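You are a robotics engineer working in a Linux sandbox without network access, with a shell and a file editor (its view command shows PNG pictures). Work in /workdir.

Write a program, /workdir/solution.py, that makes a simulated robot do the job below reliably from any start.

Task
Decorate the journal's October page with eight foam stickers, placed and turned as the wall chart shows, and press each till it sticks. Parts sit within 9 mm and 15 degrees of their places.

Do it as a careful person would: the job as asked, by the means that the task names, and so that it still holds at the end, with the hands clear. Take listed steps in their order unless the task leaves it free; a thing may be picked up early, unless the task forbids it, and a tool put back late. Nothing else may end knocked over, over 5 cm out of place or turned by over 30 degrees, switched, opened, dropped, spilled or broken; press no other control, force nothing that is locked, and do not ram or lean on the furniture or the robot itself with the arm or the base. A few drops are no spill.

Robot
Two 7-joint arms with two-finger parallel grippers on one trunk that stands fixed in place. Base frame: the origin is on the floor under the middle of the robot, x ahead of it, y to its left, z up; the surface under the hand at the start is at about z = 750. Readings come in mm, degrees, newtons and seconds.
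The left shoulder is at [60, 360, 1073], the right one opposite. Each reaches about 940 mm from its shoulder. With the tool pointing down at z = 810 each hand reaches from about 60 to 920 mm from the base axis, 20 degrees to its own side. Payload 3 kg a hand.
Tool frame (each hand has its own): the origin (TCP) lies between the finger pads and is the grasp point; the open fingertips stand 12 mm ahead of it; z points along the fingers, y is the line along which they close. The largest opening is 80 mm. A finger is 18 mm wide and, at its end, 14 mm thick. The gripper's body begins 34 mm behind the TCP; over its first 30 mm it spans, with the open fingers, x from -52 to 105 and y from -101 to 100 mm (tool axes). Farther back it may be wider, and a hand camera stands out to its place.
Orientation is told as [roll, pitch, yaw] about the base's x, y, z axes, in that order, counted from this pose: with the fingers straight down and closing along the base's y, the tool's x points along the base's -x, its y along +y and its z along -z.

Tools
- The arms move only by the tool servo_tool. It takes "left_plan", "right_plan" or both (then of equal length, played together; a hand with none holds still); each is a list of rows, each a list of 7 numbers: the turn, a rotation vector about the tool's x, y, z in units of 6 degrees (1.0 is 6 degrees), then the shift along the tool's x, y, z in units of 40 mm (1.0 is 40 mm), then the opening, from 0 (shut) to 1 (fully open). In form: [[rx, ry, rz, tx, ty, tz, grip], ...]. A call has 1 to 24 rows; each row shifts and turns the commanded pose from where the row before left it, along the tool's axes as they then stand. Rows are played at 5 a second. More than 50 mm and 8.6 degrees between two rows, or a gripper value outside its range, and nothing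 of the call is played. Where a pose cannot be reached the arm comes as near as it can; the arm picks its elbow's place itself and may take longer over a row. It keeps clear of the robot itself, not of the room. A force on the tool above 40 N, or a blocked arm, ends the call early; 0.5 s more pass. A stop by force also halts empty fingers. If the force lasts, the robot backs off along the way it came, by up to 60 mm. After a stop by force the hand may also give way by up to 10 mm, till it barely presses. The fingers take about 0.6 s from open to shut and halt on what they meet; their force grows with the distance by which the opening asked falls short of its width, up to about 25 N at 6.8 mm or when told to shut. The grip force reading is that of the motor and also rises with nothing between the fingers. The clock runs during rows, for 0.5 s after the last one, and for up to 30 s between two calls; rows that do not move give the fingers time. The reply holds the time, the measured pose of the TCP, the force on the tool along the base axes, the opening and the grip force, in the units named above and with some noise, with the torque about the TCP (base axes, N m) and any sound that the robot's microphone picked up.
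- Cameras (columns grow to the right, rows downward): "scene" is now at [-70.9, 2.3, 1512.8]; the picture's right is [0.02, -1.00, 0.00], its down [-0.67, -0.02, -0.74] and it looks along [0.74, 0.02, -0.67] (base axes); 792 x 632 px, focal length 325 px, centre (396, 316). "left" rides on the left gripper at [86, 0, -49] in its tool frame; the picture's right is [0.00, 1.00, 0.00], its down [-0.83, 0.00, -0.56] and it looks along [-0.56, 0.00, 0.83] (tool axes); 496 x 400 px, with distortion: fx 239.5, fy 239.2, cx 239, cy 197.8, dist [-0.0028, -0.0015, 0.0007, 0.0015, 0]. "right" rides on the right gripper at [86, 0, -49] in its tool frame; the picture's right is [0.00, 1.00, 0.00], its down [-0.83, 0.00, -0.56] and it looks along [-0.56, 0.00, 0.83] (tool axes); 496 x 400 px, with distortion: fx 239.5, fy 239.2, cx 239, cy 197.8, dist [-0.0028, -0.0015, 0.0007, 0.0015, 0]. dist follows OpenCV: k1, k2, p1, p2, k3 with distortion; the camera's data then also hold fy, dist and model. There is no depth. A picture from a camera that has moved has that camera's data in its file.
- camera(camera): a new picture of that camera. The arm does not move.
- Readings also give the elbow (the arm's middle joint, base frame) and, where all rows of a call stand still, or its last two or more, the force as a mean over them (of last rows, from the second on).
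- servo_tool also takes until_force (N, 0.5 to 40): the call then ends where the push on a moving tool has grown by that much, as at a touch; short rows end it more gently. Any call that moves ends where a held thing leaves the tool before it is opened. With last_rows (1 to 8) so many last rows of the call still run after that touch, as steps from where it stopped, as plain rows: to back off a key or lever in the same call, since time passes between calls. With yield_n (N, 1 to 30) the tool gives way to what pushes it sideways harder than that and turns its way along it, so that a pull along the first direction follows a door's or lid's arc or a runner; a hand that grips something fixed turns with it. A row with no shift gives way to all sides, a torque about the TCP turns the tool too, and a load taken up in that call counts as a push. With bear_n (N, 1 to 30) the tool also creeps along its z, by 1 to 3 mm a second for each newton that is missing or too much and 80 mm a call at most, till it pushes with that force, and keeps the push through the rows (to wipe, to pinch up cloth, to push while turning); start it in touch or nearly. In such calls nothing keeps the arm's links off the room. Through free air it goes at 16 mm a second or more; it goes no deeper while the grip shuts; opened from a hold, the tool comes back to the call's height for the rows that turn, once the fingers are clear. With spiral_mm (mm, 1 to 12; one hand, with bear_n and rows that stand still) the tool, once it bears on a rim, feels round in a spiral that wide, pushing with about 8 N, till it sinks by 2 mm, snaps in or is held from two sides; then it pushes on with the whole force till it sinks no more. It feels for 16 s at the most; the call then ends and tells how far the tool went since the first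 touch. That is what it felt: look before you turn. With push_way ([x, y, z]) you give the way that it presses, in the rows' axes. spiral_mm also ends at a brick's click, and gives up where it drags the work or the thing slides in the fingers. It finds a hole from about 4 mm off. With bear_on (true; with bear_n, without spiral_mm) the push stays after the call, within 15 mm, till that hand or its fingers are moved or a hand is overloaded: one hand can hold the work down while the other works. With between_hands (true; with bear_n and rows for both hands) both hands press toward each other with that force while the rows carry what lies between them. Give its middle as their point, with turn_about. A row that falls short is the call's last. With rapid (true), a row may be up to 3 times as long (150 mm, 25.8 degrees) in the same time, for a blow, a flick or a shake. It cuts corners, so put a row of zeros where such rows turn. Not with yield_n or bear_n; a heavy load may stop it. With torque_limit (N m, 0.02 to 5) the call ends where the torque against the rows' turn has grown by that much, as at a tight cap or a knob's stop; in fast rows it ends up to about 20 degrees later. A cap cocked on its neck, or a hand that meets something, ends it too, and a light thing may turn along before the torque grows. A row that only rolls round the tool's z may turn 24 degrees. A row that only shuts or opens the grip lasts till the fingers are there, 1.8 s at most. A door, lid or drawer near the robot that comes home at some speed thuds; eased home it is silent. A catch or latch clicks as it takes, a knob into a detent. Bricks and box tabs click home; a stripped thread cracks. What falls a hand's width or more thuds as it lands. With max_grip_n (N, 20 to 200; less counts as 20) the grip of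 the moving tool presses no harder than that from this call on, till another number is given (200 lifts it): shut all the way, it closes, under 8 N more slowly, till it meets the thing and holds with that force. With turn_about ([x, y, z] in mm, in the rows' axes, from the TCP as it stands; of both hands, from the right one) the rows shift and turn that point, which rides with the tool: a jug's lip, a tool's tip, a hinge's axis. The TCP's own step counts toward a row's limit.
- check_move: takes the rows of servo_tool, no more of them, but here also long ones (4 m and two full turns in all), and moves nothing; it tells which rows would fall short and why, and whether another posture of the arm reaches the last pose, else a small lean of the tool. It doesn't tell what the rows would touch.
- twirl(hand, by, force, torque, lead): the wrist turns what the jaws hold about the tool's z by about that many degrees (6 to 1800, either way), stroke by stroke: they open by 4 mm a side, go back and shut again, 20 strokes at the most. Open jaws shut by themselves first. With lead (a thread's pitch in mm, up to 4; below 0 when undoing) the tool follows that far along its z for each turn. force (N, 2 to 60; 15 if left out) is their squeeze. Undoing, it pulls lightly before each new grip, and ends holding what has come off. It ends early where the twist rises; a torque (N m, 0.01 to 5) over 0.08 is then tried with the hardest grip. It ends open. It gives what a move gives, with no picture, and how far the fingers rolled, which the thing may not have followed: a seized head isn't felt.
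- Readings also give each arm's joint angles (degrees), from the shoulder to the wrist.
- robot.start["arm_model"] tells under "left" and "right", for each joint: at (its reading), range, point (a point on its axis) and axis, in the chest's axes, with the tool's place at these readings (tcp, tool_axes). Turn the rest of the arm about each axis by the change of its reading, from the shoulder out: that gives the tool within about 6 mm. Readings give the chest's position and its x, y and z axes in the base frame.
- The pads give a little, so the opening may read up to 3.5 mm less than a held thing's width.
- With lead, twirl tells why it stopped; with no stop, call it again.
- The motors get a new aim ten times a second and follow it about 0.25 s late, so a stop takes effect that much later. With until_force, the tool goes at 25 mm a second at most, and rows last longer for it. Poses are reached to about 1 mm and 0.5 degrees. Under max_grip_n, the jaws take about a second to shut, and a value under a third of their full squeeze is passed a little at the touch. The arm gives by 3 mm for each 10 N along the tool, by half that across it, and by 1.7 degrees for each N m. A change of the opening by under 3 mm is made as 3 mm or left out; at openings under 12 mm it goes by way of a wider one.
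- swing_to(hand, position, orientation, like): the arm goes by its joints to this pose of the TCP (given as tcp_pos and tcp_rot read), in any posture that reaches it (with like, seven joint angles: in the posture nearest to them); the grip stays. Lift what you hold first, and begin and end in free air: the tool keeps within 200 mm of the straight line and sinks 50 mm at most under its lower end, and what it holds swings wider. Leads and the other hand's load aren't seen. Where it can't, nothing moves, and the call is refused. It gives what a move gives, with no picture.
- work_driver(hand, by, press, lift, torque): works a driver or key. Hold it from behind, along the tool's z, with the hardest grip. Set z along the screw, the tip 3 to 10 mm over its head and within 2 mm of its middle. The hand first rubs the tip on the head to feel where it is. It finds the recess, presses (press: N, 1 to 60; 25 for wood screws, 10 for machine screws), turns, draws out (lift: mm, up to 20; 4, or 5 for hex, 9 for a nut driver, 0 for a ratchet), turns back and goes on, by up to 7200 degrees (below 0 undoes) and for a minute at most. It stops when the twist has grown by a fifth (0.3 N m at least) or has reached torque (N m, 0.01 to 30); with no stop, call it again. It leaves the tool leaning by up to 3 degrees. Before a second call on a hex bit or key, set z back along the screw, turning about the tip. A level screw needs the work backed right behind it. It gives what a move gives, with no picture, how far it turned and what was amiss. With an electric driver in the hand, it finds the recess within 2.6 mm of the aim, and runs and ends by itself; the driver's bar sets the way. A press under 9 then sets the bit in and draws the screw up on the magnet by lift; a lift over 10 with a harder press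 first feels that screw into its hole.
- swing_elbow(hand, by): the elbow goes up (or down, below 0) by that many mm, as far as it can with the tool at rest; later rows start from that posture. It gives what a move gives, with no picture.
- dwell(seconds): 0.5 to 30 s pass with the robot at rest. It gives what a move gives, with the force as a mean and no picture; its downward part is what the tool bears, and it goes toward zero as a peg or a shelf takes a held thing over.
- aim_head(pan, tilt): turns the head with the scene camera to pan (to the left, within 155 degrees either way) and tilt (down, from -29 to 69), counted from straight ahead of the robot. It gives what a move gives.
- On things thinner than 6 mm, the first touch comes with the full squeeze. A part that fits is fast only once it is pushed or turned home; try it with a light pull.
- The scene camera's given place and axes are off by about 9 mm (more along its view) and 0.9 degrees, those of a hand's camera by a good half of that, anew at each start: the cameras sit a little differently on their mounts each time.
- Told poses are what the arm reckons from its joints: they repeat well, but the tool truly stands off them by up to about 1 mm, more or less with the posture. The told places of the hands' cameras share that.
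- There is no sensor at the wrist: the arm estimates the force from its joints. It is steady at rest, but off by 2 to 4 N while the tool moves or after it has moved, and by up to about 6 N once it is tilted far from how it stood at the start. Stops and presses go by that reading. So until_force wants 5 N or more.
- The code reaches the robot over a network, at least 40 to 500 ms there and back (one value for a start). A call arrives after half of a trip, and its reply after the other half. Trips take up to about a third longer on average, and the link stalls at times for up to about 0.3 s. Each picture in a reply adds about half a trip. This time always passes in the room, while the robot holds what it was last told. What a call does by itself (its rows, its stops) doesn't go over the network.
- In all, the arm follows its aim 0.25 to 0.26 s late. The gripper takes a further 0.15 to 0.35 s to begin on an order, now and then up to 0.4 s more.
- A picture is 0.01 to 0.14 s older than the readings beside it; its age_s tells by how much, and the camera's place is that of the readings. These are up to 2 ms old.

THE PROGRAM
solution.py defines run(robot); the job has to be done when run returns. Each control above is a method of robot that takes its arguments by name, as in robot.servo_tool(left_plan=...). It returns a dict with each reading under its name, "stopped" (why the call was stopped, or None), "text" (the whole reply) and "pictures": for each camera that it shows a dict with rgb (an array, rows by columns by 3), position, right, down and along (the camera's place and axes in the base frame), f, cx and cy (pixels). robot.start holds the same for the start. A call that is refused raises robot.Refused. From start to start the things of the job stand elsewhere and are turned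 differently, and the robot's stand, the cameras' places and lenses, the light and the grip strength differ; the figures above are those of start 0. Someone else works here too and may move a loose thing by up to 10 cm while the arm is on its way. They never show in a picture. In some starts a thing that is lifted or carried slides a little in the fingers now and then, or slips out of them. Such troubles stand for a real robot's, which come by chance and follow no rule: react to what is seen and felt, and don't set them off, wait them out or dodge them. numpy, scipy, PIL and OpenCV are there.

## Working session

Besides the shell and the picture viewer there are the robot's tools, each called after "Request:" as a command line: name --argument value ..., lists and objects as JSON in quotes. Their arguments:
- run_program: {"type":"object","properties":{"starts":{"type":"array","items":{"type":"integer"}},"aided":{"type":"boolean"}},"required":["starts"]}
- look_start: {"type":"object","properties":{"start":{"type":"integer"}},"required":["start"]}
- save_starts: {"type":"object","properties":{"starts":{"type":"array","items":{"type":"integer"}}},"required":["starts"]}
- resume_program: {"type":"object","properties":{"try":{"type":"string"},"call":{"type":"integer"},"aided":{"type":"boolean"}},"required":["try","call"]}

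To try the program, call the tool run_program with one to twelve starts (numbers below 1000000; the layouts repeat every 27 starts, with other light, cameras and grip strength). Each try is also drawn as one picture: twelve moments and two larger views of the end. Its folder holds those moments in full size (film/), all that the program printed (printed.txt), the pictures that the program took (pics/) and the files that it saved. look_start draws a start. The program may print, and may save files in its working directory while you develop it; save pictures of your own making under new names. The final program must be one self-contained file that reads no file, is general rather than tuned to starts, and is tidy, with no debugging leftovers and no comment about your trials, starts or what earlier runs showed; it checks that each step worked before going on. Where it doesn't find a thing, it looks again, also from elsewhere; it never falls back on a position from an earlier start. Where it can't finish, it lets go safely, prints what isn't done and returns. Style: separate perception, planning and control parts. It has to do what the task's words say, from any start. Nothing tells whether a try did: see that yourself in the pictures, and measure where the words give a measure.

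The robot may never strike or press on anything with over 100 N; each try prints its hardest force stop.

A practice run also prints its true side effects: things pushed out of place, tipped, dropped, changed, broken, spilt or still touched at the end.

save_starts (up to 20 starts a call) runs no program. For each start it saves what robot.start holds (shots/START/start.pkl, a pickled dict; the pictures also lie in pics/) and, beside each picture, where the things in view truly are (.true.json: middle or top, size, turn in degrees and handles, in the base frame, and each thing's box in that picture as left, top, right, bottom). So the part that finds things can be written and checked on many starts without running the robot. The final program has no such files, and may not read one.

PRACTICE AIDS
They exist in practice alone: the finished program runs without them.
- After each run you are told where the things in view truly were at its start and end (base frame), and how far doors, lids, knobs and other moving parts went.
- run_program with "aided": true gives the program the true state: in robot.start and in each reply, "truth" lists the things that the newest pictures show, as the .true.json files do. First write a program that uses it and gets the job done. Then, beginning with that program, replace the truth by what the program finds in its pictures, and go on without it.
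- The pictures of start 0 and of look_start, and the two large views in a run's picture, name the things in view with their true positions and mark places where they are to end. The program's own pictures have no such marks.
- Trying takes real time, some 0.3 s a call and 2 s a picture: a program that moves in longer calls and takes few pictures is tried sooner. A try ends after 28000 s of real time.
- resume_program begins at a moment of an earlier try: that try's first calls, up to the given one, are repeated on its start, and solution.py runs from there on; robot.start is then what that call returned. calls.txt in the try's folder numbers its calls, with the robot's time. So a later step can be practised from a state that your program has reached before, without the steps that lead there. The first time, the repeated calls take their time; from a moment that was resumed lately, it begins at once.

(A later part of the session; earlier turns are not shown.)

Request:
run_program --starts '[2013,2014,2016,2018,2020,2021,2022,2023]' --aided true

```text
start 2013: the program ran to its end; ended at 1316 s after 603 calls; force stops 0; side effects: none; picture: runs/046_start2013/film.png
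truly, at the start (base frame, mm): foam ice cream sticker middle [854.0, -70.0, 780.0], turned -84.0 degrees; foam donut sticker middle [720.0, -28.0, 780.0], turned -84.0 degrees; foam ice lolly sticker middle [780.0, -21.0, 780.0], turned -84.0 degrees; foam macaron sticker middle [847.0, -14.0, 780.0], turned -84.0 degrees; foam cupcake sticker middle [732.0, -139.0, 780.0], turned -84.0 degrees; foam cheesecake sticker middle [786.0, -77.0, 780.0], turned -84.0 degrees; foam chocolate cake sticker middle [791.0, -133.0, 780.0], turned -84.0 degrees; foam strawberry sticker middle [726.0, -83.0, 780.0], turned -84.0 degrees; magenta gel pen cap middle [658.0, 103.0, 885.0], turned 67.0 degrees; pink highlighter cap middle [675.0, 135.0, 866.0], turned 77.0 degrees; black fineliner cap middle [669.0, 79.0, 879.0], turned 64.0 degrees; grey fineliner cap middle [704.0, 147.0, 879.0], turned 170.0 degrees; blue fineliner cap middle [693.0, 68.0, 879.0], turned 82.0 degrees; mint highlighter cap middle [728.0, 125.0, 866.0], turned 119.0 degrees; lilac highlighter cap middle [724.0, 85.0, 866.0], turned 78.0 degrees; magenta gel pen middle [668.0, 104.0, 827.0], turned 67.0 degrees
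truly, at the end (base frame, mm): foam ice cream sticker middle [761.0, -109.0, 762.0], turned -79.0 degrees; foam donut sticker middle [690.0, 223.0, 759.0], turned -88.0 degrees; foam ice lolly sticker middle [681.0, 182.0, 759.0], turned -113.0 degrees; foam macaron sticker middle [614.0, 180.0, 759.0], turned -88.0 degrees; foam cupcake sticker middle [529.0, 276.0, 759.0], turned -69.0 degrees; foam cheesecake sticker middle [787.0, -77.0, 780.0], turned -84.0 degrees; foam chocolate cake sticker middle [532.0, 183.0, 759.0], turned -110.0 degrees; donut sticker middle [606.0, 541.0, 759.0], turned -94.0 degrees; washi tape roll middle [535.0, 618.0, 757.0], turned -20.0 degrees; sticker pack middle [633.0, 509.0, 757.0], turned -94.0 degrees; sticker book cover middle [570.0, 495.0, 757.0], turned to -0.0 degrees (shut 0.0, open 175.0); macaron sticker middle [563.0, 479.0, 761.0], turned -91.0 degrees; ice cream sticker middle [617.0, 486.0, 758.0], turned -94.0 degrees; sticker book middle [570.0, 495.0, 753.0], turned -93.0 degrees; gold tassel middle [503.0, 495.0, 751.0], turned -70.0 degrees; star sticker sheet middle [600.0, 690.0, 750.0], turned -97.0 degrees
truly, parts that move: sticker sheet fold turns from 0 (shut) to 70 (open) degrees: 0 at the start, 0 to 0 on the way, 0 at the end; sticker pack end flap turns from 0 (shut) to 178 (open) degrees: -0 at the start, -0 to -0 on the way, -0 at the end; sticker sheet fold turns from 0 (shut) to 70 (open) degrees: -0 at the start, -0 to -0 on the way, -0 at the end; thermal printer power switch slides from 0 (shut) to 10 (open) mm: 0 at the start, 0 to 0 on the way, 0 at the end; sticker sheet fold turns from 0 (shut) to 70 (open) degrees: 0 at the start, 0 to 0 on the way, 0 at the end; thermal printer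 design dial turns from -45 (shut) to 45 (open) degrees: -0 at the start, -0 to -0 on the way, -0 at the end; october page turns from 0 (shut) to 178 (open) degrees: -0 at the start, -0 to -0 on the way, -0 at the end; blank page turns from 0 (shut) to 178 (open) degrees: -0 at the start, -0 to -0 on the way, -0 at the end

start 2014: the program ran to its end; ended at 980 s after 475 calls; force stops 0; side effects: none; picture: runs/046_start2014/film.png
truly, at the start (base frame, mm): foam ice cream sticker middle [821.0, -43.0, 780.0], turned -93.0 degrees; foam donut sticker middle [696.0, 19.0, 780.0], turned -93.0 degrees; foam ice lolly sticker middle [756.0, 16.0, 780.0], turned -93.0 degrees; foam macaron sticker middle [824.0, 13.0, 780.0], turned -93.0 degrees; foam cupcake sticker middle [690.0, -93.0, 780.0], turned -93.0 degrees; foam cheesecake sticker middle [753.0, -40.0, 780.0], turned -93.0 degrees; foam chocolate cake sticker middle [750.0, -96.0, 780.0], turned -93.0 degrees; foam strawberry sticker middle [693.0, -37.0, 780.0], turned -93.0 degrees; magenta gel pen cap middle [658.0, 153.0, 885.0], turned 67.0 degrees; pink highlighter cap middle [675.0, 185.0, 866.0], turned 77.0 degrees; black fineliner cap middle [669.0, 129.0, 879.0], turned 64.0 degrees; grey fineliner cap middle [704.0, 197.0, 879.0], turned 170.0 degrees; blue fineliner cap middle [693.0, 118.0, 879.0], turned 82.0 degrees; mint highlighter cap middle [728.0, 175.0, 866.0], turned 119.0 degrees; thermal printer power switch middle [625.0, -249.0, 805.0], slid to 0.0 (shut 0.0, open 10.0); thermal printer design dial middle [629.0, -202.0, 807.0], turned to -0.0 degrees (shut -45.0, open 45.0)
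truly, at the end (base frame, mm): foam ice cream sticker middle [679.0, 319.0, 759.0], turned -80.0 degrees; foam donut sticker middle [688.0, 273.0, 759.0], turned -83.0 degrees; foam ice lolly sticker middle [681.0, 231.0, 759.0], turned -112.0 degrees; foam macaron sticker middle [613.0, 232.0, 759.0], turned -90.0 degrees; foam cupcake sticker middle [529.0, 325.0, 759.0], turned -70.0 degrees; foam cheesecake sticker middle [754.0, -40.0, 780.0], turned -93.0 degrees; foam chocolate cake sticker middle [533.0, 233.0, 759.0], turned -113.0 degrees; foam strawberry sticker middle [693.0, -38.0, 780.0], turned -93.0 degrees; cheesecake sticker middle [557.0, 568.0, 762.0], turned -94.0 degrees; cupcake sticker middle [558.0, 598.0, 762.0], turned -94.0 degrees; donut sticker middle [606.0, 591.0, 759.0], turned -94.0 degrees; macaron sticker middle [563.0, 529.0, 761.0], turned -91.0 degrees; sticker book cover middle [570.0, 545.0, 757.0], turned to -0.0 degrees (shut 0.0, open 175.0); ice cream sticker middle [617.0, 536.0, 758.0], turned -94.0 degrees; sticker pack middle [633.0, 559.0, 757.0], turned -94.0 degrees; sticker book middle [570.0, 545.0, 753.0], turned -94.0 degrees
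truly, parts that move: thermal printer power switch slides from 0 (shut) to 10 (open) mm: 0 at the start, 0 to 0 on the way, 0 at the end; thermal printer design dial turns from -45 (shut) to 45 (open) degrees: -0 at the start, -0 to -0 on the way, -0 at the end; print key slides from 0 (shut) to 2 (open) mm: -0 at the start, -0 to -0 on the way, -0 at the end; sticker sheet fold turns from 0 (shut) to 70 (open) degrees: 0 at the start, 0 to 0 on the way, 0 at the end; sticker pack end flap turns from 0 (shut) to 178 (open) degrees: -0 at the start, -0 to -0 on the way, -0 at the end; thermal printer lid turns from 0 (shut) to 105 (open) degrees: -0 at the start, -0 to -0 on the way, -0 at the end; sticker sheet fold turns from 0 (shut) to 70 (open) degrees: 0 at the start, 0 to 0 on the way, 0 at the end; sticker sheet fold turns from 0 (shut) to 70 (open) degrees: -0 at the start, -0 to -0 on the way, -0 at the end

start 2016: the program ran to its end; ended at 851 s after 448 calls; force stops 0; side effects: none; picture: runs/046_start2016/film.png
truly, at the start (base frame, mm): foam ice cream sticker middle [865.0, -82.0, 780.0], turned -86.0 degrees; foam donut sticker middle [732.0, -36.0, 780.0], turned -86.0 degrees; foam ice lolly sticker middle [792.0, -32.0, 780.0], turned -86.0 degrees; foam macaron sticker middle [860.0, -26.0, 780.0], turned -86.0 degrees; foam cupcake sticker middle [741.0, -148.0, 780.0], turned -86.0 degrees; foam cheesecake sticker middle [797.0, -87.0, 780.0], turned -86.0 degrees; foam chocolate cake sticker middle [801.0, -143.0, 780.0], turned -86.0 degrees; foam strawberry sticker middle [737.0, -92.0, 780.0], turned -86.0 degrees; thermal printer power switch middle [625.0, -299.0, 805.0], slid to 0.0 (shut 0.0, open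 10.0); thermal printer design dial middle [629.0, -252.0, 807.0], turned to -0.0 degrees (shut -45.0, open 45.0); print key middle [627.0, -280.0, 802.0], slid to -0.0 (shut 0.0, open 2.0); magenta gel pen cap middle [658.0, 103.0, 885.0], turned 67.0 degrees; pink highlighter cap middle [675.0, 135.0, 866.0], turned 77.0 degrees; black fineliner cap middle [669.0, 79.0, 879.0], turned 64.0 degrees; thermal printer lid middle [699.0, -280.0, 805.0], turned to -0.0 degrees (shut 0.0, open 105.0); grey fineliner cap middle [704.0, 147.0, 879.0], turned 170.0 degrees
truly, at the end (base frame, mm): foam ice cream sticker middle [865.0, -82.0, 780.0], turned -86.0 degrees; foam donut sticker middle [686.0, 221.0, 759.0], turned -94.0 degrees; foam ice lolly sticker middle [680.0, 180.0, 759.0], turned -115.0 degrees; foam macaron sticker middle [614.0, 180.0, 759.0], turned -87.0 degrees; foam cupcake sticker middle [528.0, 276.0, 759.0], turned -75.0 degrees; foam cheesecake sticker middle [524.0, 229.0, 759.0], turned -87.0 degrees; foam chocolate cake sticker middle [801.0, -143.0, 780.0], turned -86.0 degrees; foam strawberry sticker middle [576.0, 280.0, 759.0], turned -91.0 degrees; cupcake sticker middle [558.0, 548.0, 762.0], turned -94.0 degrees; donut sticker middle [606.0, 541.0, 759.0], turned -94.0 degrees; cheesecake sticker middle [557.0, 518.0, 762.0], turned -94.0 degrees; sticker sheet fold middle [541.0, 515.0, 762.0], turned to -0.0 degrees (shut 0.0, open 70.0); washi tape roll middle [535.0, 618.0, 757.0], turned -20.0 degrees; chocolate cake sticker middle [646.0, 540.0, 757.0], turned -94.0 degrees; sticker pack middle [633.0, 509.0, 757.0], turned -94.0 degrees; sticker book cover middle [570.0, 495.0, 757.0], turned to -0.0 degrees (shut 0.0, open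 175.0)
truly, parts that move: thermal printer power switch slides from 0 (shut) to 10 (open) mm: 0 at the start, 0 to 0 on the way, 0 at the end; thermal printer design dial turns from -45 (shut) to 45 (open) degrees: -0 at the start, -0 to -0 on the way, -0 at the end; print key slides from 0 (shut) to 2 (open) mm: -0 at the start, -0 to -0 on the way, -0 at the end; thermal printer lid turns from 0 (shut) to 105 (open) degrees: -0 at the start, -0 to -0 on the way, -0 at the end; sticker sheet fold turns from 0 (shut) to 70 (open) degrees: 0 at the start, 0 to 0 on the way, -0 at the end; sticker pack end flap turns from 0 (shut) to 178 (open) degrees: -0 at the start, -0 to -0 on the way, -0 at the end; sticker sheet fold turns from 0 (shut) to 70 (open) degrees: 0 at the start, 0 to 0 on the way, 0 at the end; sticker sheet fold turns from 0 (shut) to 70 (open) degrees: -0 at the start, -0 to -0 on the way, -0 at the end

start 2018: the program ran to its end; ended at 918 s after 491 calls; force stops 0; side effects: none; picture: runs/046_start2018/film.png
truly, at the start (base frame, mm): foam ice cream sticker middle [851.0, -64.0, 780.0], turned -76.0 degrees; foam donut sticker middle [713.0, -40.0, 780.0], turned -76.0 degrees; foam ice lolly sticker middle [771.0, -26.0, 780.0], turned -76.0 degrees; foam macaron sticker middle [837.0, -9.0, 780.0], turned -76.0 degrees; foam cupcake sticker middle [739.0, -149.0, 780.0], turned -76.0 degrees; foam cheesecake sticker middle [784.0, -80.0, 780.0], turned -76.0 degrees; foam chocolate cake sticker middle [798.0, -134.0, 780.0], turned -76.0 degrees; foam strawberry sticker middle [726.0, -94.0, 780.0], turned -76.0 degrees; grey fineliner cap middle [704.0, 147.0, 879.0], turned 170.0 degrees; pink highlighter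 cap middle [675.0, 135.0, 866.0], turned 77.0 degrees; magenta gel pen cap middle [658.0, 103.0, 885.0], turned 67.0 degrees; mint highlighter cap middle [728.0, 125.0, 866.0], turned 119.0 degrees; black fineliner cap middle [669.0, 79.0, 879.0], turned 64.0 degrees; blue fineliner cap middle [693.0, 68.0, 879.0], turned 82.0 degrees; grey fineliner middle [703.0, 138.0, 824.0], turned 170.0 degrees; lilac highlighter cap middle [724.0, 85.0, 866.0], turned 78.0 degrees
truly, at the end (base frame, mm): foam ice cream sticker middle [678.0, 273.0, 759.0], turned -82.0 degrees; foam donut sticker middle [688.0, 223.0, 759.0], turned -87.0 degrees; foam ice lolly sticker middle [771.0, -25.0, 780.0], turned -76.0 degrees; foam macaron sticker middle [613.0, 180.0, 759.0], turned -90.0 degrees; foam cupcake sticker middle [739.0, -148.0, 780.0], turned -76.0 degrees; foam cheesecake sticker middle [524.0, 232.0, 759.0], turned -93.0 degrees; foam chocolate cake sticker middle [531.0, 184.0, 759.0], turned -110.0 degrees; foam strawberry sticker middle [575.0, 280.0, 759.0], turned -90.0 degrees; cupcake sticker middle [558.0, 548.0, 762.0], turned -94.0 degrees; donut sticker middle [606.0, 541.0, 759.0], turned -94.0 degrees; cheesecake sticker middle [557.0, 518.0, 762.0], turned -94.0 degrees; sticker pack end flap middle [535.0, 516.0, 764.0], turned to -0.0 degrees (shut 0.0, open 178.0); clear sticker sheet middle [618.0, 510.0, 758.0], turned -94.0 degrees; washi tape roll middle [535.0, 618.0, 757.0], turned -20.0 degrees; chocolate cake sticker middle [646.0, 540.0, 757.0], turned -94.0 degrees; sticker pack middle [633.0, 509.0, 757.0], turned -94.0 degrees
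truly, parts that move: thermal printer design dial turns from -45 (shut) to 45 (open) degrees: -0 at the start, -0 to -0 on the way, -0 at the end; thermal printer power switch slides from 0 (shut) to 10 (open) mm: 0 at the start, 0 to 0 on the way, 0 at the end; print key slides from 0 (shut) to 2 (open) mm: -0 at the start, -0 to -0 on the way, -0 at the end; thermal printer lid turns from 0 (shut) to 105 (open) degrees: -0 at the start, -0 to -0 on the way, -0 at the end; sticker sheet fold turns from 0 (shut) to 70 (open) degrees: 0 at the start, 0 to 0 on the way, 0 at the end; sticker sheet fold turns from 0 (shut) to 70 (open) degrees: 0 at the start, 0 to 0 on the way, 0 at the end; sticker pack end flap turns from 0 (shut) to 178 (open) degrees: -0 at the start, -0 to -0 on the way, -0 at the end; sticker sheet fold turns from 0 (shut) to 70 (open) degrees: -0 at the start, -0 to -0 on the way, -0 at the end

start 2020: the program ran to its end; ended at 1325 s after 730 calls; force stops 0; side effects: none; picture: runs/046_start2020/film.png
truly, at the start (base frame, mm): foam ice cream sticker middle [833.0, -121.0, 780.0], turned -89.0 degrees; foam donut sticker middle [703.0, -68.0, 780.0], turned -89.0 degrees; foam ice lolly sticker middle [763.0, -67.0, 780.0], turned -89.0 degrees; foam macaron sticker middle [831.0, -65.0, 780.0], turned -89.0 degrees; foam cupcake sticker middle [706.0, -180.0, 780.0], turned -89.0 degrees; foam cheesecake sticker middle [764.0, -123.0, 780.0], turned -89.0 degrees; foam chocolate cake sticker middle [766.0, -179.0, 780.0], turned -89.0 degrees; foam strawberry sticker middle [704.0, -124.0, 780.0], turned -89.0 degrees; magenta gel pen cap middle [658.0, 53.0, 885.0], turned 67.0 degrees; pink highlighter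 cap middle [675.0, 85.0, 866.0], turned 77.0 degrees; grey fineliner cap middle [704.0, 97.0, 879.0], turned 170.0 degrees; black fineliner cap middle [669.0, 29.0, 879.0], turned 64.0 degrees; thermal printer power switch middle [625.0, -349.0, 805.0], slid to 0.0 (shut 0.0, open 10.0); thermal printer design dial middle [629.0, -302.0, 807.0], turned to -0.0 degrees (shut -45.0, open 45.0); blue fineliner cap middle [693.0, 18.0, 879.0], turned 82.0 degrees; print key middle [627.0, -330.0, 802.0], slid to -0.0 (shut 0.0, open 2.0)
truly, at the end (base frame, mm): foam ice cream sticker middle [833.0, -121.0, 780.0], turned -88.0 degrees; foam donut sticker middle [687.0, 174.0, 759.0], turned -90.0 degrees; foam ice lolly sticker middle [805.0, -183.0, 762.0], turned -35.0 degrees; foam macaron sticker middle [831.0, -65.0, 780.0], turned -88.0 degrees; foam cupcake sticker middle [730.0, -112.0, 762.0], turned -89.0 degrees; foam cheesecake sticker middle [733.0, -128.0, 765.0], turned 39.0 degrees; foam chocolate cake sticker middle [724.0, -99.0, 766.0], turned -109.0 degrees; foam strawberry sticker middle [575.0, 231.0, 759.0], turned -89.0 degrees; washi tape roll middle [535.0, 568.0, 757.0], turned -20.0 degrees; cupcake sticker middle [558.0, 498.0, 762.0], turned -94.0 degrees; donut sticker middle [606.0, 491.0, 759.0], turned -94.0 degrees; orange star sticker middle [561.0, 627.0, 750.0], turned -97.0 degrees; cheesecake sticker middle [557.0, 468.0, 762.0], turned -94.0 degrees; star sticker sheet middle [600.0, 640.0, 750.0], turned -97.0 degrees; sticker sheet fold middle [572.0, 463.0, 761.0], turned to 0.0 degrees (shut 0.0, open 70.0); sticker sheet fold middle [541.0, 465.0, 762.0], turned to -0.0 degrees (shut 0.0, open 70.0)
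truly, parts that move: thermal printer power switch slides from 0 (shut) to 10 (open) mm: 0 at the start, 0 to 0 on the way, 0 at the end; thermal printer design dial turns from -45 (shut) to 45 (open) degrees: -0 at the start, -0 to -0 on the way, -0 at the end; print key slides from 0 (shut) to 2 (open) mm: -0 at the start, -0 to -0 on the way, -0 at the end; thermal printer lid turns from 0 (shut) to 105 (open) degrees: -0 at the start, -0 to -0 on the way, -0 at the end; sticker pack end flap turns from 0 (shut) to 178 (open) degrees: -0 at the start, -0 to -0 on the way, -0 at the end; sticker sheet fold turns from 0 (shut) to 70 (open) degrees: 0 at the start, 0 to 0 on the way, 0 at the end; october page turns from 0 (shut) to 178 (open) degrees: -0 at the start, -0 to -0 on the way, -0 at the end; tracker page turns from 0 (shut) to 124 (open) degrees: -0.3 at the start, -0.8 to -0.3 on the way, -0.8 at the end

start 2021: the program ran to its end; ended at 1052 s after 536 calls; force stops 0; side effects: pencil was pushed out of place; picture: runs/046_start2021/film.png
truly, at the start (base frame, mm): foam ice cream sticker middle [819.0, -107.0, 780.0], turned -90.0 degrees; foam donut sticker middle [690.0, -52.0, 780.0], turned -90.0 degrees; foam ice lolly sticker middle [750.0, -52.0, 780.0], turned -90.0 degrees; foam macaron sticker middle [818.0, -52.0, 780.0], turned -90.0 degrees; foam cupcake sticker middle [691.0, -164.0, 780.0], turned -90.0 degrees; foam cheesecake sticker middle [751.0, -108.0, 780.0], turned -90.0 degrees; foam chocolate cake sticker middle [751.0, -164.0, 780.0], turned -90.0 degrees; foam strawberry sticker middle [691.0, -108.0, 780.0], turned -90.0 degrees; grey fineliner cap middle [704.0, 147.0, 879.0], turned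 170.0 degrees; magenta gel pen cap middle [658.0, 103.0, 885.0], turned 67.0 degrees; pink highlighter cap middle [675.0, 135.0, 866.0], turned 77.0 degrees; thermal printer design dial middle [629.0, -252.0, 807.0], turned to -0.0 degrees (shut -45.0, open 45.0); mint highlighter cap middle [728.0, 125.0, 866.0], turned 119.0 degrees; black fineliner cap middle [669.0, 79.0, 879.0], turned 64.0 degrees; print key middle [627.0, -280.0, 802.0], slid to -0.0 (shut 0.0, open 2.0); thermal printer power switch middle [625.0, -299.0, 805.0], slid to 0.0 (shut 0.0, open 10.0)
truly, at the end (base frame, mm): foam ice cream sticker middle [818.0, -107.0, 780.0], turned -89.0 degrees; foam donut sticker middle [688.0, 224.0, 759.0], turned -90.0 degrees; foam ice lolly sticker middle [679.0, 182.0, 759.0], turned -116.0 degrees; foam macaron sticker middle [613.0, 180.0, 759.0], turned -90.0 degrees; foam cupcake sticker middle [529.0, 276.0, 759.0], turned -70.0 degrees; foam cheesecake sticker middle [524.0, 229.0, 759.0], turned -90.0 degrees; foam chocolate cake sticker middle [530.0, 183.0, 759.0], turned -113.0 degrees; foam strawberry sticker middle [690.0, -108.0, 780.0], turned -89.0 degrees; cupcake sticker middle [558.0, 548.0, 762.0], turned -94.0 degrees; donut sticker middle [606.0, 541.0, 759.0], turned -94.0 degrees; cheesecake sticker middle [557.0, 518.0, 762.0], turned -94.0 degrees; sticker sheet fold middle [572.0, 513.0, 761.0], turned to 0.0 degrees (shut 0.0, open 70.0); sticker pack end flap middle [535.0, 516.0, 764.0], turned to -0.0 degrees (shut 0.0, open 178.0); sticker sheet fold middle [541.0, 515.0, 762.0], turned to -0.0 degrees (shut 0.0, open 70.0); clear sticker sheet middle [618.0, 510.0, 758.0], turned -94.0 degrees; washi tape roll middle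 [535.0, 618.0, 757.0], turned -20.0 degrees
truly, parts that move: thermal printer design dial turns from -45 (shut) to 45 (open) degrees: -0 at the start, -0 to -0 on the way, -0 at the end; print key slides from 0 (shut) to 2 (open) mm: -0 at the start, -0 to -0 on the way, -0 at the end; thermal printer power switch slides from 0 (shut) to 10 (open) mm: 0 at the start, 0 to 0 on the way, 0 at the end; sticker sheet fold turns from 0 (shut) to 70 (open) degrees: 0 at the start, 0 to 0 on the way, 0 at the end; sticker pack end flap turns from 0 (shut) to 178 (open) degrees: -0 at the start, -0 to -0 on the way, -0 at the end; sticker sheet fold turns from 0 (shut) to 70 (open) degrees: 0 at the start, 0 to 0 on the way, 0 at the end; sticker sheet fold turns from 0 (shut) to 70 (open) degrees: -0 at the start, -0 to -0 on the way, -0 at the end; thermal printer lid turns from 0 (shut) to 105 (open) degrees: -0 at the start, -0 to -0 on the way, -0 at the end

start 2022: the program ran to its end; ended at 1215 s after 646 calls; force stops 0; side effects: foam icecream on the floor; picture: runs/046_start2022/film.png
truly, at the start (base frame, mm): foam ice cream sticker middle [880.0, -180.0, 780.0], turned -88.0 degrees; foam donut sticker middle [749.0, -129.0, 780.0], turned -88.0 degrees; foam ice lolly sticker middle [809.0, -127.0, 780.0], turned -88.0 degrees; foam macaron sticker middle [877.0, -124.0, 780.0], turned -88.0 degrees; foam cupcake sticker middle [754.0, -241.0, 780.0], turned -88.0 degrees; foam cheesecake sticker middle [811.0, -183.0, 780.0], turned -88.0 degrees; foam chocolate cake sticker middle [814.0, -239.0, 780.0], turned -88.0 degrees; foam strawberry sticker middle [752.0, -185.0, 780.0], turned -88.0 degrees; grey fineliner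 cap middle [754.0, 47.0, 879.0], turned 170.0 degrees; pink highlighter cap middle [725.0, 35.0, 866.0], turned 77.0 degrees; magenta gel pen cap middle [708.0, 3.0, 885.0], turned 67.0 degrees; black fineliner cap middle [719.0, -21.0, 879.0], turned 64.0 degrees; mint highlighter cap middle [778.0, 25.0, 866.0], turned 119.0 degrees; tracker page fold middle [656.0, 217.0, 764.0], turned to 0.0 degrees (shut 0.0, open 60.0); tracker page middle [656.0, 205.0, 761.0], turned to -0.3 degrees (shut 0.0, open 124.0); tracker page fold middle [656.0, 241.0, 766.0], turned to -0.6 degrees (shut 0.0, open 60.0)
truly, at the end (base frame, mm): foam ice cream sticker middle [74.0, -241.0, 2.0], turned -103.0 degrees; foam donut sticker middle [737.0, 124.0, 759.0], turned -86.0 degrees; foam ice lolly sticker middle [729.0, 82.0, 759.0], turned -115.0 degrees; foam macaron sticker middle [661.0, 81.0, 759.0], turned -90.0 degrees; foam cupcake sticker middle [754.0, -242.0, 780.0], turned -88.0 degrees; foam cheesecake sticker middle [574.0, 131.0, 759.0], turned -85.0 degrees; foam chocolate cake sticker middle [581.0, 82.0, 759.0], turned -107.0 degrees; foam strawberry sticker middle [752.0, -186.0, 780.0], turned -88.0 degrees; washi tape roll middle [585.0, 518.0, 757.0], turned -20.0 degrees; star sticker sheet middle [650.0, 590.0, 750.0], turned -97.0 degrees; cupcake sticker middle [608.0, 448.0, 762.0], turned -94.0 degrees; thermal printer power switch middle [675.0, -399.0, 805.0], slid to 0.0 (shut 0.0, open 10.0); donut sticker middle [656.0, 441.0, 759.0], turned -94.0 degrees; cheesecake sticker middle [607.0, 418.0, 762.0], turned -94.0 degrees; print key middle [677.0, -380.0, 802.0], slid to -0.0 (shut 0.0, open 2.0); sticker sheet fold middle [622.0, 413.0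, 761.0], turned to -0.0 degrees (shut 0.0, open 70.0)
truly, parts that move: tracker page fold turns from 0 (shut) to 60 (open) degrees: 0 at the start, 0 to 0.1 on the way, 0.1 at the end; tracker page turns from 0 (shut) to 124 (open) degrees: -0.3 at the start, -1 to -0.3 on the way, -1 at the end; tracker page fold turns from 0 (shut) to 60 (open) degrees: -0.6 at the start, -0.7 to -0.6 on the way, -0.6 at the end; sticker pack end flap turns from 0 (shut) to 178 (open) degrees: -0 at the start, -0 to -0 on the way, -0 at the end; thermal printer design dial turns from -45 (shut) to 45 (open) degrees: -0 at the start, -0 to -0 on the way, -0 at the end; sticker sheet fold turns from 0 (shut) to 70 (open) degrees: -0 at the start, -0 to -0 on the way, -0 at the end; thermal printer power switch slides from 0 (shut) to 10 (open) mm: 0 at the start, 0 to 0 on the way, 0 at the end; print key slides from 0 (shut) to 2 (open) mm: -0 at the start, -0 to -0 on the way, -0 at the end

start 2023: the program ran to its end; ended at 1474 s after 783 calls; force stops 0; side effects: none; picture: runs/046_start2023/film.png
truly, at the start (base frame, mm): foam ice cream sticker middle [835.0, -70.0, 780.0], turned -82.0 degrees; foam donut sticker middle [700.0, -33.0, 780.0], turned -82.0 degrees; foam ice lolly sticker middle [759.0, -24.0, 780.0], turned -82.0 degrees; foam macaron sticker middle [826.0, -15.0, 780.0], turned -82.0 degrees; foam cupcake sticker middle [715.0, -144.0, 780.0], turned -82.0 degrees; foam cheesecake sticker middle [767.0, -80.0, 780.0], turned -82.0 degrees; foam chocolate cake sticker middle [775.0, -135.0, 780.0], turned -82.0 degrees; foam strawberry sticker middle [707.0, -88.0, 780.0], turned -82.0 degrees; magenta gel pen cap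 middle [658.0, 103.0, 885.0], turned 67.0 degrees; grey fineliner cap middle [704.0, 147.0, 879.0], turned 170.0 degrees; pink highlighter cap middle [675.0, 135.0, 866.0], turned 77.0 degrees; black fineliner cap middle [669.0, 79.0, 879.0], turned 64.0 degrees; thermal printer design dial middle [629.0, -252.0, 807.0], turned to -0.0 degrees (shut -45.0, open 45.0); mint highlighter cap middle [728.0, 125.0, 866.0], turned 119.0 degrees; print key middle [627.0, -280.0, 802.0], slid to -0.0 (shut 0.0, open 2.0); thermal printer power switch middle [625.0, -299.0, 805.0], slid to 0.0 (shut 0.0, open 10.0)
truly, at the end (base frame, mm): foam ice cream sticker middle [679.0, 268.0, 759.0], turned -80.0 degrees; foam donut sticker middle [688.0, 226.0, 759.0], turned -85.0 degrees; foam ice lolly sticker middle [680.0, 182.0, 759.0], turned -109.0 degrees; foam macaron sticker middle [615.0, 182.0, 759.0], turned -92.0 degrees; foam cupcake sticker middle [528.0, 273.0, 759.0], turned -69.0 degrees; foam cheesecake sticker middle [768.0, -77.0, 780.0], turned -82.0 degrees; foam chocolate cake sticker middle [531.0, 183.0, 759.0], turned -109.0 degrees; foam strawberry sticker middle [709.0, -86.0, 780.0], turned -82.0 degrees; donut sticker middle [606.0, 541.0, 759.0], turned -94.0 degrees; clear sticker sheet middle [618.0, 510.0, 758.0], turned -94.0 degrees; washi tape roll middle [535.0, 618.0, 757.0], turned -20.0 degrees; sticker pack middle [633.0, 509.0, 757.0], turned -94.0 degrees; sticker book cover middle [570.0, 495.0, 757.0], turned to -0.0 degrees (shut 0.0, open 175.0); macaron sticker middle [562.0, 479.0, 761.0], turned -91.0 degrees; ice cream sticker middle [617.0, 486.0, 758.0], turned -94.0 degrees; sticker book middle [570.0, 495.0, 753.0], turned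 -94.0 degrees
truly, parts that move: thermal printer design dial turns from -45 (shut) to 45 (open) degrees: -0 at the start, -0 to -0 on the way, -0 at the end; print key slides from 0 (shut) to 2 (open) mm: -0 at the start, -0 to -0 on the way, -0 at the end; thermal printer power switch slides from 0 (shut) to 10 (open) mm: 0 at the start, 0 to 0 on the way, 0 at the end; sticker sheet fold turns from 0 (shut) to 70 (open) degrees: 0 at the start, 0 to 0 on the way, 0 at the end; sticker pack end flap turns from 0 (shut) to 178 (open) degrees: -0 at the start, -0 to -0 on the way, -0 at the end; sticker sheet fold turns from 0 (shut) to 70 (open) degrees: 0 at the start, 0 to 0 on the way, 0 at the end; sticker sheet fold turns from 0 (shut) to 70 (open) degrees: -0 at the start, -0 to -0 on the way, -0 at the end; thermal printer lid turns from 0 (shut) to 105 (open) degrees: -0 at the start, -0 to -0 on the way, -0 at the end
```

```bash
cd /workdir && for d in runs/046*; do echo "${d#runs/046_} ho $(grep -c ' hand_over [lr]' $d/log.txt)/$(grep -c '!! hand_over' $d/log.txt)"; grep -v "OK moves [123] $" $d/fin.txt | cut -c1-190; done; grep "!! hand_over" runs/046*/log.txt | cut -c1-160
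```

```text
start2013 ho 1/0
ice cr t395 rack ([-23, -34], 762, 180) FAIL it couldn't be brought to its place moves 6 ([-23, -34], [761.0, -109.0, 762.0], 180)
cupcak t708 rack ([-27, 43], 762, 180) OK moves 4 
start2014 ho 1/0
start2016 ho 1/0
start2018 ho 0/0
donut t306 edge ([-97, -79], 756, 16) OK moves 4 
start2020 ho 1/0
cheese t61 rack ([-28, 25], 769, 96) FAIL it wasn't found moves 1 ([-28, 25], [731.0, -91.0, 769.0], 96)
cupcak t273 rack ([-28, 3], 762, 0) FAIL it wasn't found moves 5 ([-28, 3], [730.0, -112.0, 762.0], 0)
ice lo t780 rack ([25, -72], 770, 62) FAIL no grip on it is within reach and clear of other things moves 1 ([25, -72], [787.0, -186.0, 770.0], 62)
strawb t868 rack ([-18, 47], 762, 0) OK moves 4 
chocol t1063 rack ([-35, 18], 767, 24) FAIL it couldn't be brought to its place moves 6 ([-35, 19], [724.0, -99.0, 766.0], 15)
start2021 ho 2/0
donut t377 rack ([-111, -32], 752, 180) OK moves 4 
start2022 ho 2/1
ice lo t62 rack ([-98, -25], 752, 180) OK moves 4 
ice cr t754 rack ([-4, -7], 777, 141) FAIL it wasn't found moves 2 ([-733, -27], [74.0, -241.0, 2.0], 0)
macaro t1019 near ([-95, -32], 760, 9) OK moves 4 
start2023 ho 1/0
ice cr t63 rack ([-19, 4], 776, 40) OK moves 6 
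cupcak t495 near ([-64, -317], 757, 21) OK moves 4 
ice lo t794 rack ([41, 17], 762, 180) OK moves 4 
macaro t1065 edge ([-118, -66], 756, 12) OK moves 8 
runs/046_start2022/log.txt: 904.6 c483         !! hand_over Failure it slipped out of the fingers
```

```bash
cd /workdir && ls runs | tail -12 && wc -l parts/* && cat build.sh && cat dev/brief.py && cat dev/sum.sh
```

```text
045_start2012
045_start2015
045_start3011
045_start4000
046_start2013
046_start2014
046_start2016
046_start2018
046_start2020
046_start2021
046_start2022
046_start2023
    57 parts/p0_head.py
   126 parts/p1_geometry.py
   157 parts/p2_view.py
   137 parts/p3_patterns.py
   192 parts/p4_chart.py
   167 parts/p5_desk.py
   496 parts/p6_planning.py
   196 parts/p7_control.py
   764 parts/p8_job.py
  2292 total
#!/bin/bash
cd /workdir; cat parts/p*.py > solution.py
for f in "$@"; do cat dev/$f.py >> solution.py; done
python3 -m py_compile solution.py && wc -l solution.py
import sys,re
# short log: plans, grips, failures
keep=('plan ','grip ','!!','STOP','grip_as_held','locate','last_look','confirm','hunt','press_down','note_rack')
pat=sys.argv[2] if len(sys.argv)>2 else None
t0,t1=(float(sys.argv[3]),float(sys.argv[4])) if len(sys.argv)>4 else (0,1e9)
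for l in open(sys.argv[1]):
    t=float(l.split()[0])
    if not t0<=t<=t1: continue
    l=re.sub(r' +',' ',l.rstrip()); l=re.sub(r' elbow \[.*?\]','',l); l=l.replace('err(hand axes)','err')
    if (pat and re.search(pat,l)) or (not pat and any(k in l for k in keep)): print(l[:200])
#!/bin/bash
# sum.sh RUN : short summary of each try of a run
for d in /workdir/runs/$1_*; do echo "== ${d##*/} $(head -1 $d/fin.txt 2>/dev/null) | $(sed -n 2p $d/fin.txt 2>/dev/null | cut -c1-160)"; python3 /workdir/dev/brief.py $d/log.txt '!! (lay|pick|press|hunt|park|travel|plan|prepare|withdraw|let_go)|  hunt| hunt [a-z]+( [a-z]+)?$|swing' | cut -c1-${2:-110} | head -${3:-14}; done
```

```bash
cd /workdir && ls runs/046_start2021 && cat runs/046_start2021/printed.txt | head -80 && wc runs/046_start2021/log.txt runs/046_start2021/truth.txt
```

```text
bias.txt
calls.txt
film
film.png
fin.txt
log.txt
pics
printed.txt
solution.py
truth.txt
  272  5309 31792 runs/046_start2021/log.txt
  105  7510 55236 runs/046_start2021/truth.txt
  377 12819 87028 total
```

```bash
cd /workdir && cat runs/046_start2021/fin.txt; head -c 1500 runs/046_start2021/truth.txt; echo; cat dev/debug.py; cat dev/e19.py
```

```text
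ice lo t62 edge ([-99, -36], 759, 0) OK moves 3 
macaro t203 rack ([-7, 49], 774, 36) OK moves 3 
donut t377 rack ([-111, -32], 752, 180) OK moves 4 
chocol t634 rack ([-51, -31], 782, 9) OK moves 2 
cheese t751 edge ([-69, -87], 752, 0) OK moves 2 
cupcak t847 near ([12, -296], 752, 180) OK moves 3 
[6, "left", 79.9, {"foam ice cream sticker": [[819.0, -107.0, 780.0], -90.0, 0], "foam donut sticker": [[690.0, -52.0, 780.0], -90.0, 0], "foam ice lolly sticker": [[750.0, -52.0, 780.0], -90.0, 0], "foam macaron sticker": [[818.0, -52.0, 780.0], -90.0, 0], "foam cupcake sticker": [[691.0, -164.0, 780.0], -90.0, 0], "foam cheesecake sticker": [[751.0, -108.0, 780.0], -90.0, 0], "foam chocolate cake sticker": [[751.0, -164.0, 780.0], -90.0, 0], "foam strawberry sticker": [[691.0, -108.0, 780.0], -90.0, 0]}]
[8, "left", 79.9, {"foam ice cream sticker": [[819.0, -107.0, 780.0], -90.0, 0], "foam donut sticker": [[690.0, -52.0, 780.0], -90.0, 0], "foam ice lolly sticker": [[750.0, -52.0, 780.0], -90.0, 0], "foam macaron sticker": [[818.0, -52.0, 780.0], -90.0, 0], "foam cupcake sticker": [[691.0, -164.0, 780.0], -90.0, 0], "foam cheesecake sticker": [[751.0, -108.0, 780.0], -90.0, 0], "foam chocolate cake sticker": [[751.0, -164.0, 780.0], -90.0, 0], "foam strawberry sticker": [[691.0, -108.0, 780.0], -90.0, 0]}]
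[10, "left", 79.9, {"foam ice cream sticker": [[819.0, -107.0, 780.0], -90.0, 0], "foam donut sticker": [[690.0, -52.0, 780.0], -90.0, 0], "foam ice lolly sticker": [[750.0, -52.0, 780.0], -90.0, 0], "foam macaron sticker": [[818.0, -52.0, 780.0], -90.0, 0], "foam cupcake sticker": [[691.0, -164.0, 780.0], -90.0, 0], "foam cheesecake sticker": [[751.0, -108.0, 780.0], -90.0, 0], "foam chocolate cake sticker": [[751.0, -164.0, 780.0], -90.0, 0], "foam strawberry sticker": 


# ---- development logging ----
import json, pickle, time, traceback
_LOG = open('log.txt', 'w')
_S = {'t': 0.0, 'truth': {}, 'fresh': {}, 'n': 0, 'depth': 0, 'job': None, 'calls': 0}
_NAMES = ['ice cream', 'donut', 'ice lolly', 'macaron', 'strawberry', 'cupcake', 'cheesecake', 'chocolate cake']
np.set_printoptions(linewidth=200, suppress=True, precision=1)
def _log(*a):
    print('%6.1f c%-4d' % (_S['t'], _S['calls']), '  ' * _S['depth'], *a, file=_LOG, flush=True)
def _name(k):
    j = _S['job']
    return _NAMES[j.stickers.index(k)] if j and k in j.stickers else '?'
def _fmt(v):
    if isinstance(v, Sticker): return _name(v)
    if isinstance(v, Place): return '(%.1f %.1f %.1f %.1f' % tuple(v[:4]) + (' lean %.0f %.0f)' % v[4:] if v.lean else ')')
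    if isinstance(v, Arm): return v.hand
    if isinstance(v, np.record): return '<x%.1f y%.1f yaw%.0f t%.0f d%.1f o%.1f w%.1f c%.1f>' % tuple(v)
    if isinstance(v, np.recarray): return 'contacts'
    if isinstance(v, np.ndarray): return str(v) if v.size < 7 else 'arr'
    if isinstance(v, (float, np.floating)): return '%.2f' % v
    if isinstance(v, (tuple, list)): return '[' + ' '.join(map(_fmt, v[:8])) + ']'
    if isinstance(v, Pattern): return v.layer
    if isinstance(v, (View, Obstacles)): return type(v).__name__
    if isinstance(v, dict): return 'dict'
    return str(v)
def _trace(cls, name, enter=True, after=None):
    inner = getattr(cls, name)
    def outer(self, *a, **k):
        if enter: _log(name, *map(_fmt, a)); _S['depth'] += 1
        try:
            r = inner(self, *a, **k)
        except Exception as e:
            _log('!!', name, type(e).__name__, e); raise
        finally:
            if enter: _S['depth'] -= 1
        if after: _log(' ' + name, *([] if enter else map(_fmt, a)), '->', _fmt(r), after(self, r, *a))
        return r
    setattr(cls, name, outer)
def _true(k, place):
    t = _S['fresh'].get('foam %s sticker' % _name(k))
    if not t: return ''
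    if k.up is k.back or t['tilt'] > 90: return 'TRUE back %s yaw %s tilt %s' % (t['centre'], t['yaw'], t['tilt'])
    p = _tplace(k, t); a = _S['job'].arms[_S['job'].working]
    return 'TRUE %s tilt %s err(hand axes) %s %.0f' % (_fmt(p), t['tilt'], turned(place.xy - p.xy, -a.pose[3]), wrapped(place.turn - p.turn))
_DT = [-10, 0, 20, 0, 0, -20, 0, 20]
def _tplace(k, t):
    dt = _DT[_S['job'].stickers.index(k)]; o = turned(k.face.outline, dt)
    return Place(*(t['centre'][:2] - turned((o.min(0) + o.max(0)) / 2, t['yaw'] + 90)), t['centre'][2] + 2, wrapped(t['yaw'] + 90 + dt))
def _armstate(a): return '%s pose %s F %s open %.1f asked %.1f sq %.1f elbow %s' % (a.hand, a.pose, a.force, a.opening, a.asked_opening, a.squeeze, np.int32(a.joints))
for _n in ('prepare', 'bring_to_goal', 'fasten', 'inspect', 'transfer', 'pick', 'lay', 'press', 'let_go', 'withdraw', 'hunt', 'hand_over', 'receive', 'feel_page'): _trace(Job, _n)
_trace(Job, 'calibrate', False, lambda s, r, a: '%s bias %s' % (np.round(a.mount, 2), a.biases[-1]))
_trace(Job, 'locate', False, lambda s, r, k: 'off %s %s' % (_fmt(s.offset(k)), _true(k, r)))
_trace(Job, 'stickers_around', False, lambda s, r, p: len(r))
_trace(Job, 'confirm', False, lambda s, r, k, p: ''); _trace(Desk, 'note_litter', False, lambda s, r, *a: len(s.litter))
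_trace(Job, 'last_look', False, lambda s, r, a, k, l: _true(k, r))
_trace(Job, 'grip_as_held', False, lambda s, r, a, k, g: _true(k, hand_place(a.pose)))
_trace(Job, 'note_rack', False, lambda s, r, *a: '%s rails %s' % (_fmt(s.desk.rack.place), s.desk.rack.rails))
_trace(Job, 'note_page', False, lambda s, r, *a: '%s %s %s' % (s.working, _fmt(s.desk.page), [(t['centre'], t['yaw']) for n, t in _S['fresh'].items() if n == 'bullet journal']))
for _n in ('grip', 'press_down', 'feel_down', 'unwind'): _trace(Arm, _n, False, lambda s, r, *a: _armstate(s))
_note, _look, _play, _init, _plan = Arm.note, Arm.look, Arm.play, Job.__init__, plan_transfer
def _n2(self, reply):
    _S['t'] = reply.get('t', _S['t']); _S['truth'].update({t['name']: t for t in reply.get('truth') or []}); _note(self, reply)
Arm.note = _n2
def _p2(self, steps, **o):
    _S['calls'] += -(-len(steps) // 24)
    r = _play(self, steps, **o)
    if r and 'as was asked' not in r: _log('STOP', r[:70], _armstate(self))
    return r
Arm.play = _p2
def _l2(self, frames=1):
    _S['calls'] += frames
    robot = self.robot
    class Tap:
        def camera(_, **k):
            r = robot.camera(**k); _S['fresh'] = {t['name']: t for t in r.get('truth') or []}; _S.setdefault('last', {}).update(_S['fresh']); return r
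    self.robot = Tap()
    try: v = _look(self, frames)
    finally: self.robot = robot
    print(json.dumps([_S['calls'], self.hand, self.opening, {n: [t['centre'], t['yaw'], t['tilt']] for n, t in _S['fresh'].items() if n.startswith('foam')}]), file=_TRUTH, flush=True)
    print(self.hand, self.biases[-1].round(2).tolist(), self.pose.round(0).tolist(), file=_BIAS, flush=True)
    return v
_BIAS = open('bias.txt', 'w'); _TRUTH = open('truth.txt', 'w')
Arm.look = _l2
def _i2(self, robot):
    _init(self, robot); _S['job'] = self
Job.__init__ = _i2
def plan_transfer(*a):
    r = _plan(*a); _log('plan', _fmt(r)); return r
_sq = Arm.squeeze_to
def _sq2(self, opening):
    series, play = [], Arm.play
    def tap(s, steps, **o):
        r = play(s, steps, **o); series.append('%s%.1f/%.1f' % ('!' if r else '', s.opening, s.squeeze)); return r
    Arm.play = tap
    try: return _sq(self, opening)
    finally: Arm.play = play; _log('squeeze_to %.1f:' % opening, *series)
Arm.squeeze_to = _sq2
_off = offered
_srch = Pattern.search
def _s2(self, view, around, reach, turn_range=180.0, squash=UNSQUASHED, leniency=0.0):
    r = _srch(self, view, around, reach, turn_range, squash, leniency)
    if around.z > 1000:
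        k = next(k for k in _S['job'].stickers if k.face.pattern is self)
        _log('offer expected', _fmt(around), 'seen', r and (_fmt(r.place), round(r.score, 2)), _true(k, r.place if r else around))
    return r
Pattern.search = _s2

def run(robot):
    global places_to_look
    job = Job(robot); job.prepare(); desk = job.desk; out = open('fin.txt', 'w')
    rng = np.random.default_rng(int(abs(robot.start['left_tcp_pos'][0]) * 10))
    places_to_look = lambda middle, old=places_to_look: old(middle)[:3]
    lay, state = Job.lay, {}
    def drop(self, arm, sticker, grip, end):
        Job.lay = lay
        kind = state['kind'] = rng.choice(['rack', 'rack', 'edge', 'near'])
        for _ in range(60):
            if kind == 'rack': xy = desk.rack.place.outward(desk.rack.middle + rng.uniform([-95, -75], [55, 75]))
            elif kind == 'edge': xy = desk.page.outward([[rng.uniform(-105, 20), -70 + rng.uniform(-12, 8)], [-105 + rng.uniform(-12, 8), rng.uniform(-70, 60)]][rng.integers(2)])
            else: xy = rng.uniform([520, desk.rack.place.y - 50], [660, desk.page.y])
            pose = np.r_[xy, CARRY_Z + rng.uniform(0, 10), arm.pose[3:]]
            if np.linalg.norm(xy - arm.pose[:2]) > 12 and pose_costs(arm.hand, pose[None], desk.obstacles, travel_clearances)[0] < 3: break
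        else: pose = raised(arm.pose, 15)
        self.carry(arm, pose); arm.set_opening(arm.asked_opening + 25); arm.look()
        state['t'] = _S['fresh'].get('foam %s sticker' % _name(sticker))
        raise Failure('dropped on purpose')
    for i in rng.permutation(8)[:6]:
        k = job.stickers[i]; state.clear()
        Job.lay = drop
        t0 = _S['t']
        for cost in (CLEAR_COST, np.inf):
            if k not in job.placed: job.bring_to_goal(k, cost)
        Job.lay = lay; t = state.get('t')
        print(_name(k)[:6], 't%.0f' % t0, state.get('kind'), t and (np.int32((desk.rack.place if state['kind'] == 'rack' else desk.page).inward(t['centre'][:2])).tolist(), round(t['centre'][2]), t['tilt']), 'OK' if k in job.placed else 'FAIL ' + job.troubles.get(k, ''), 'moves', job.moves[k], '' if k in job.placed else (lambda t: t and (np.int32(desk.rack.place.inward(t['centre'][:2])).tolist(), t['centre'], t['tilt']))(_S['last'].get('foam %s sticker' % _name(k))), file=out, flush=True)
    job.withdraw()
```

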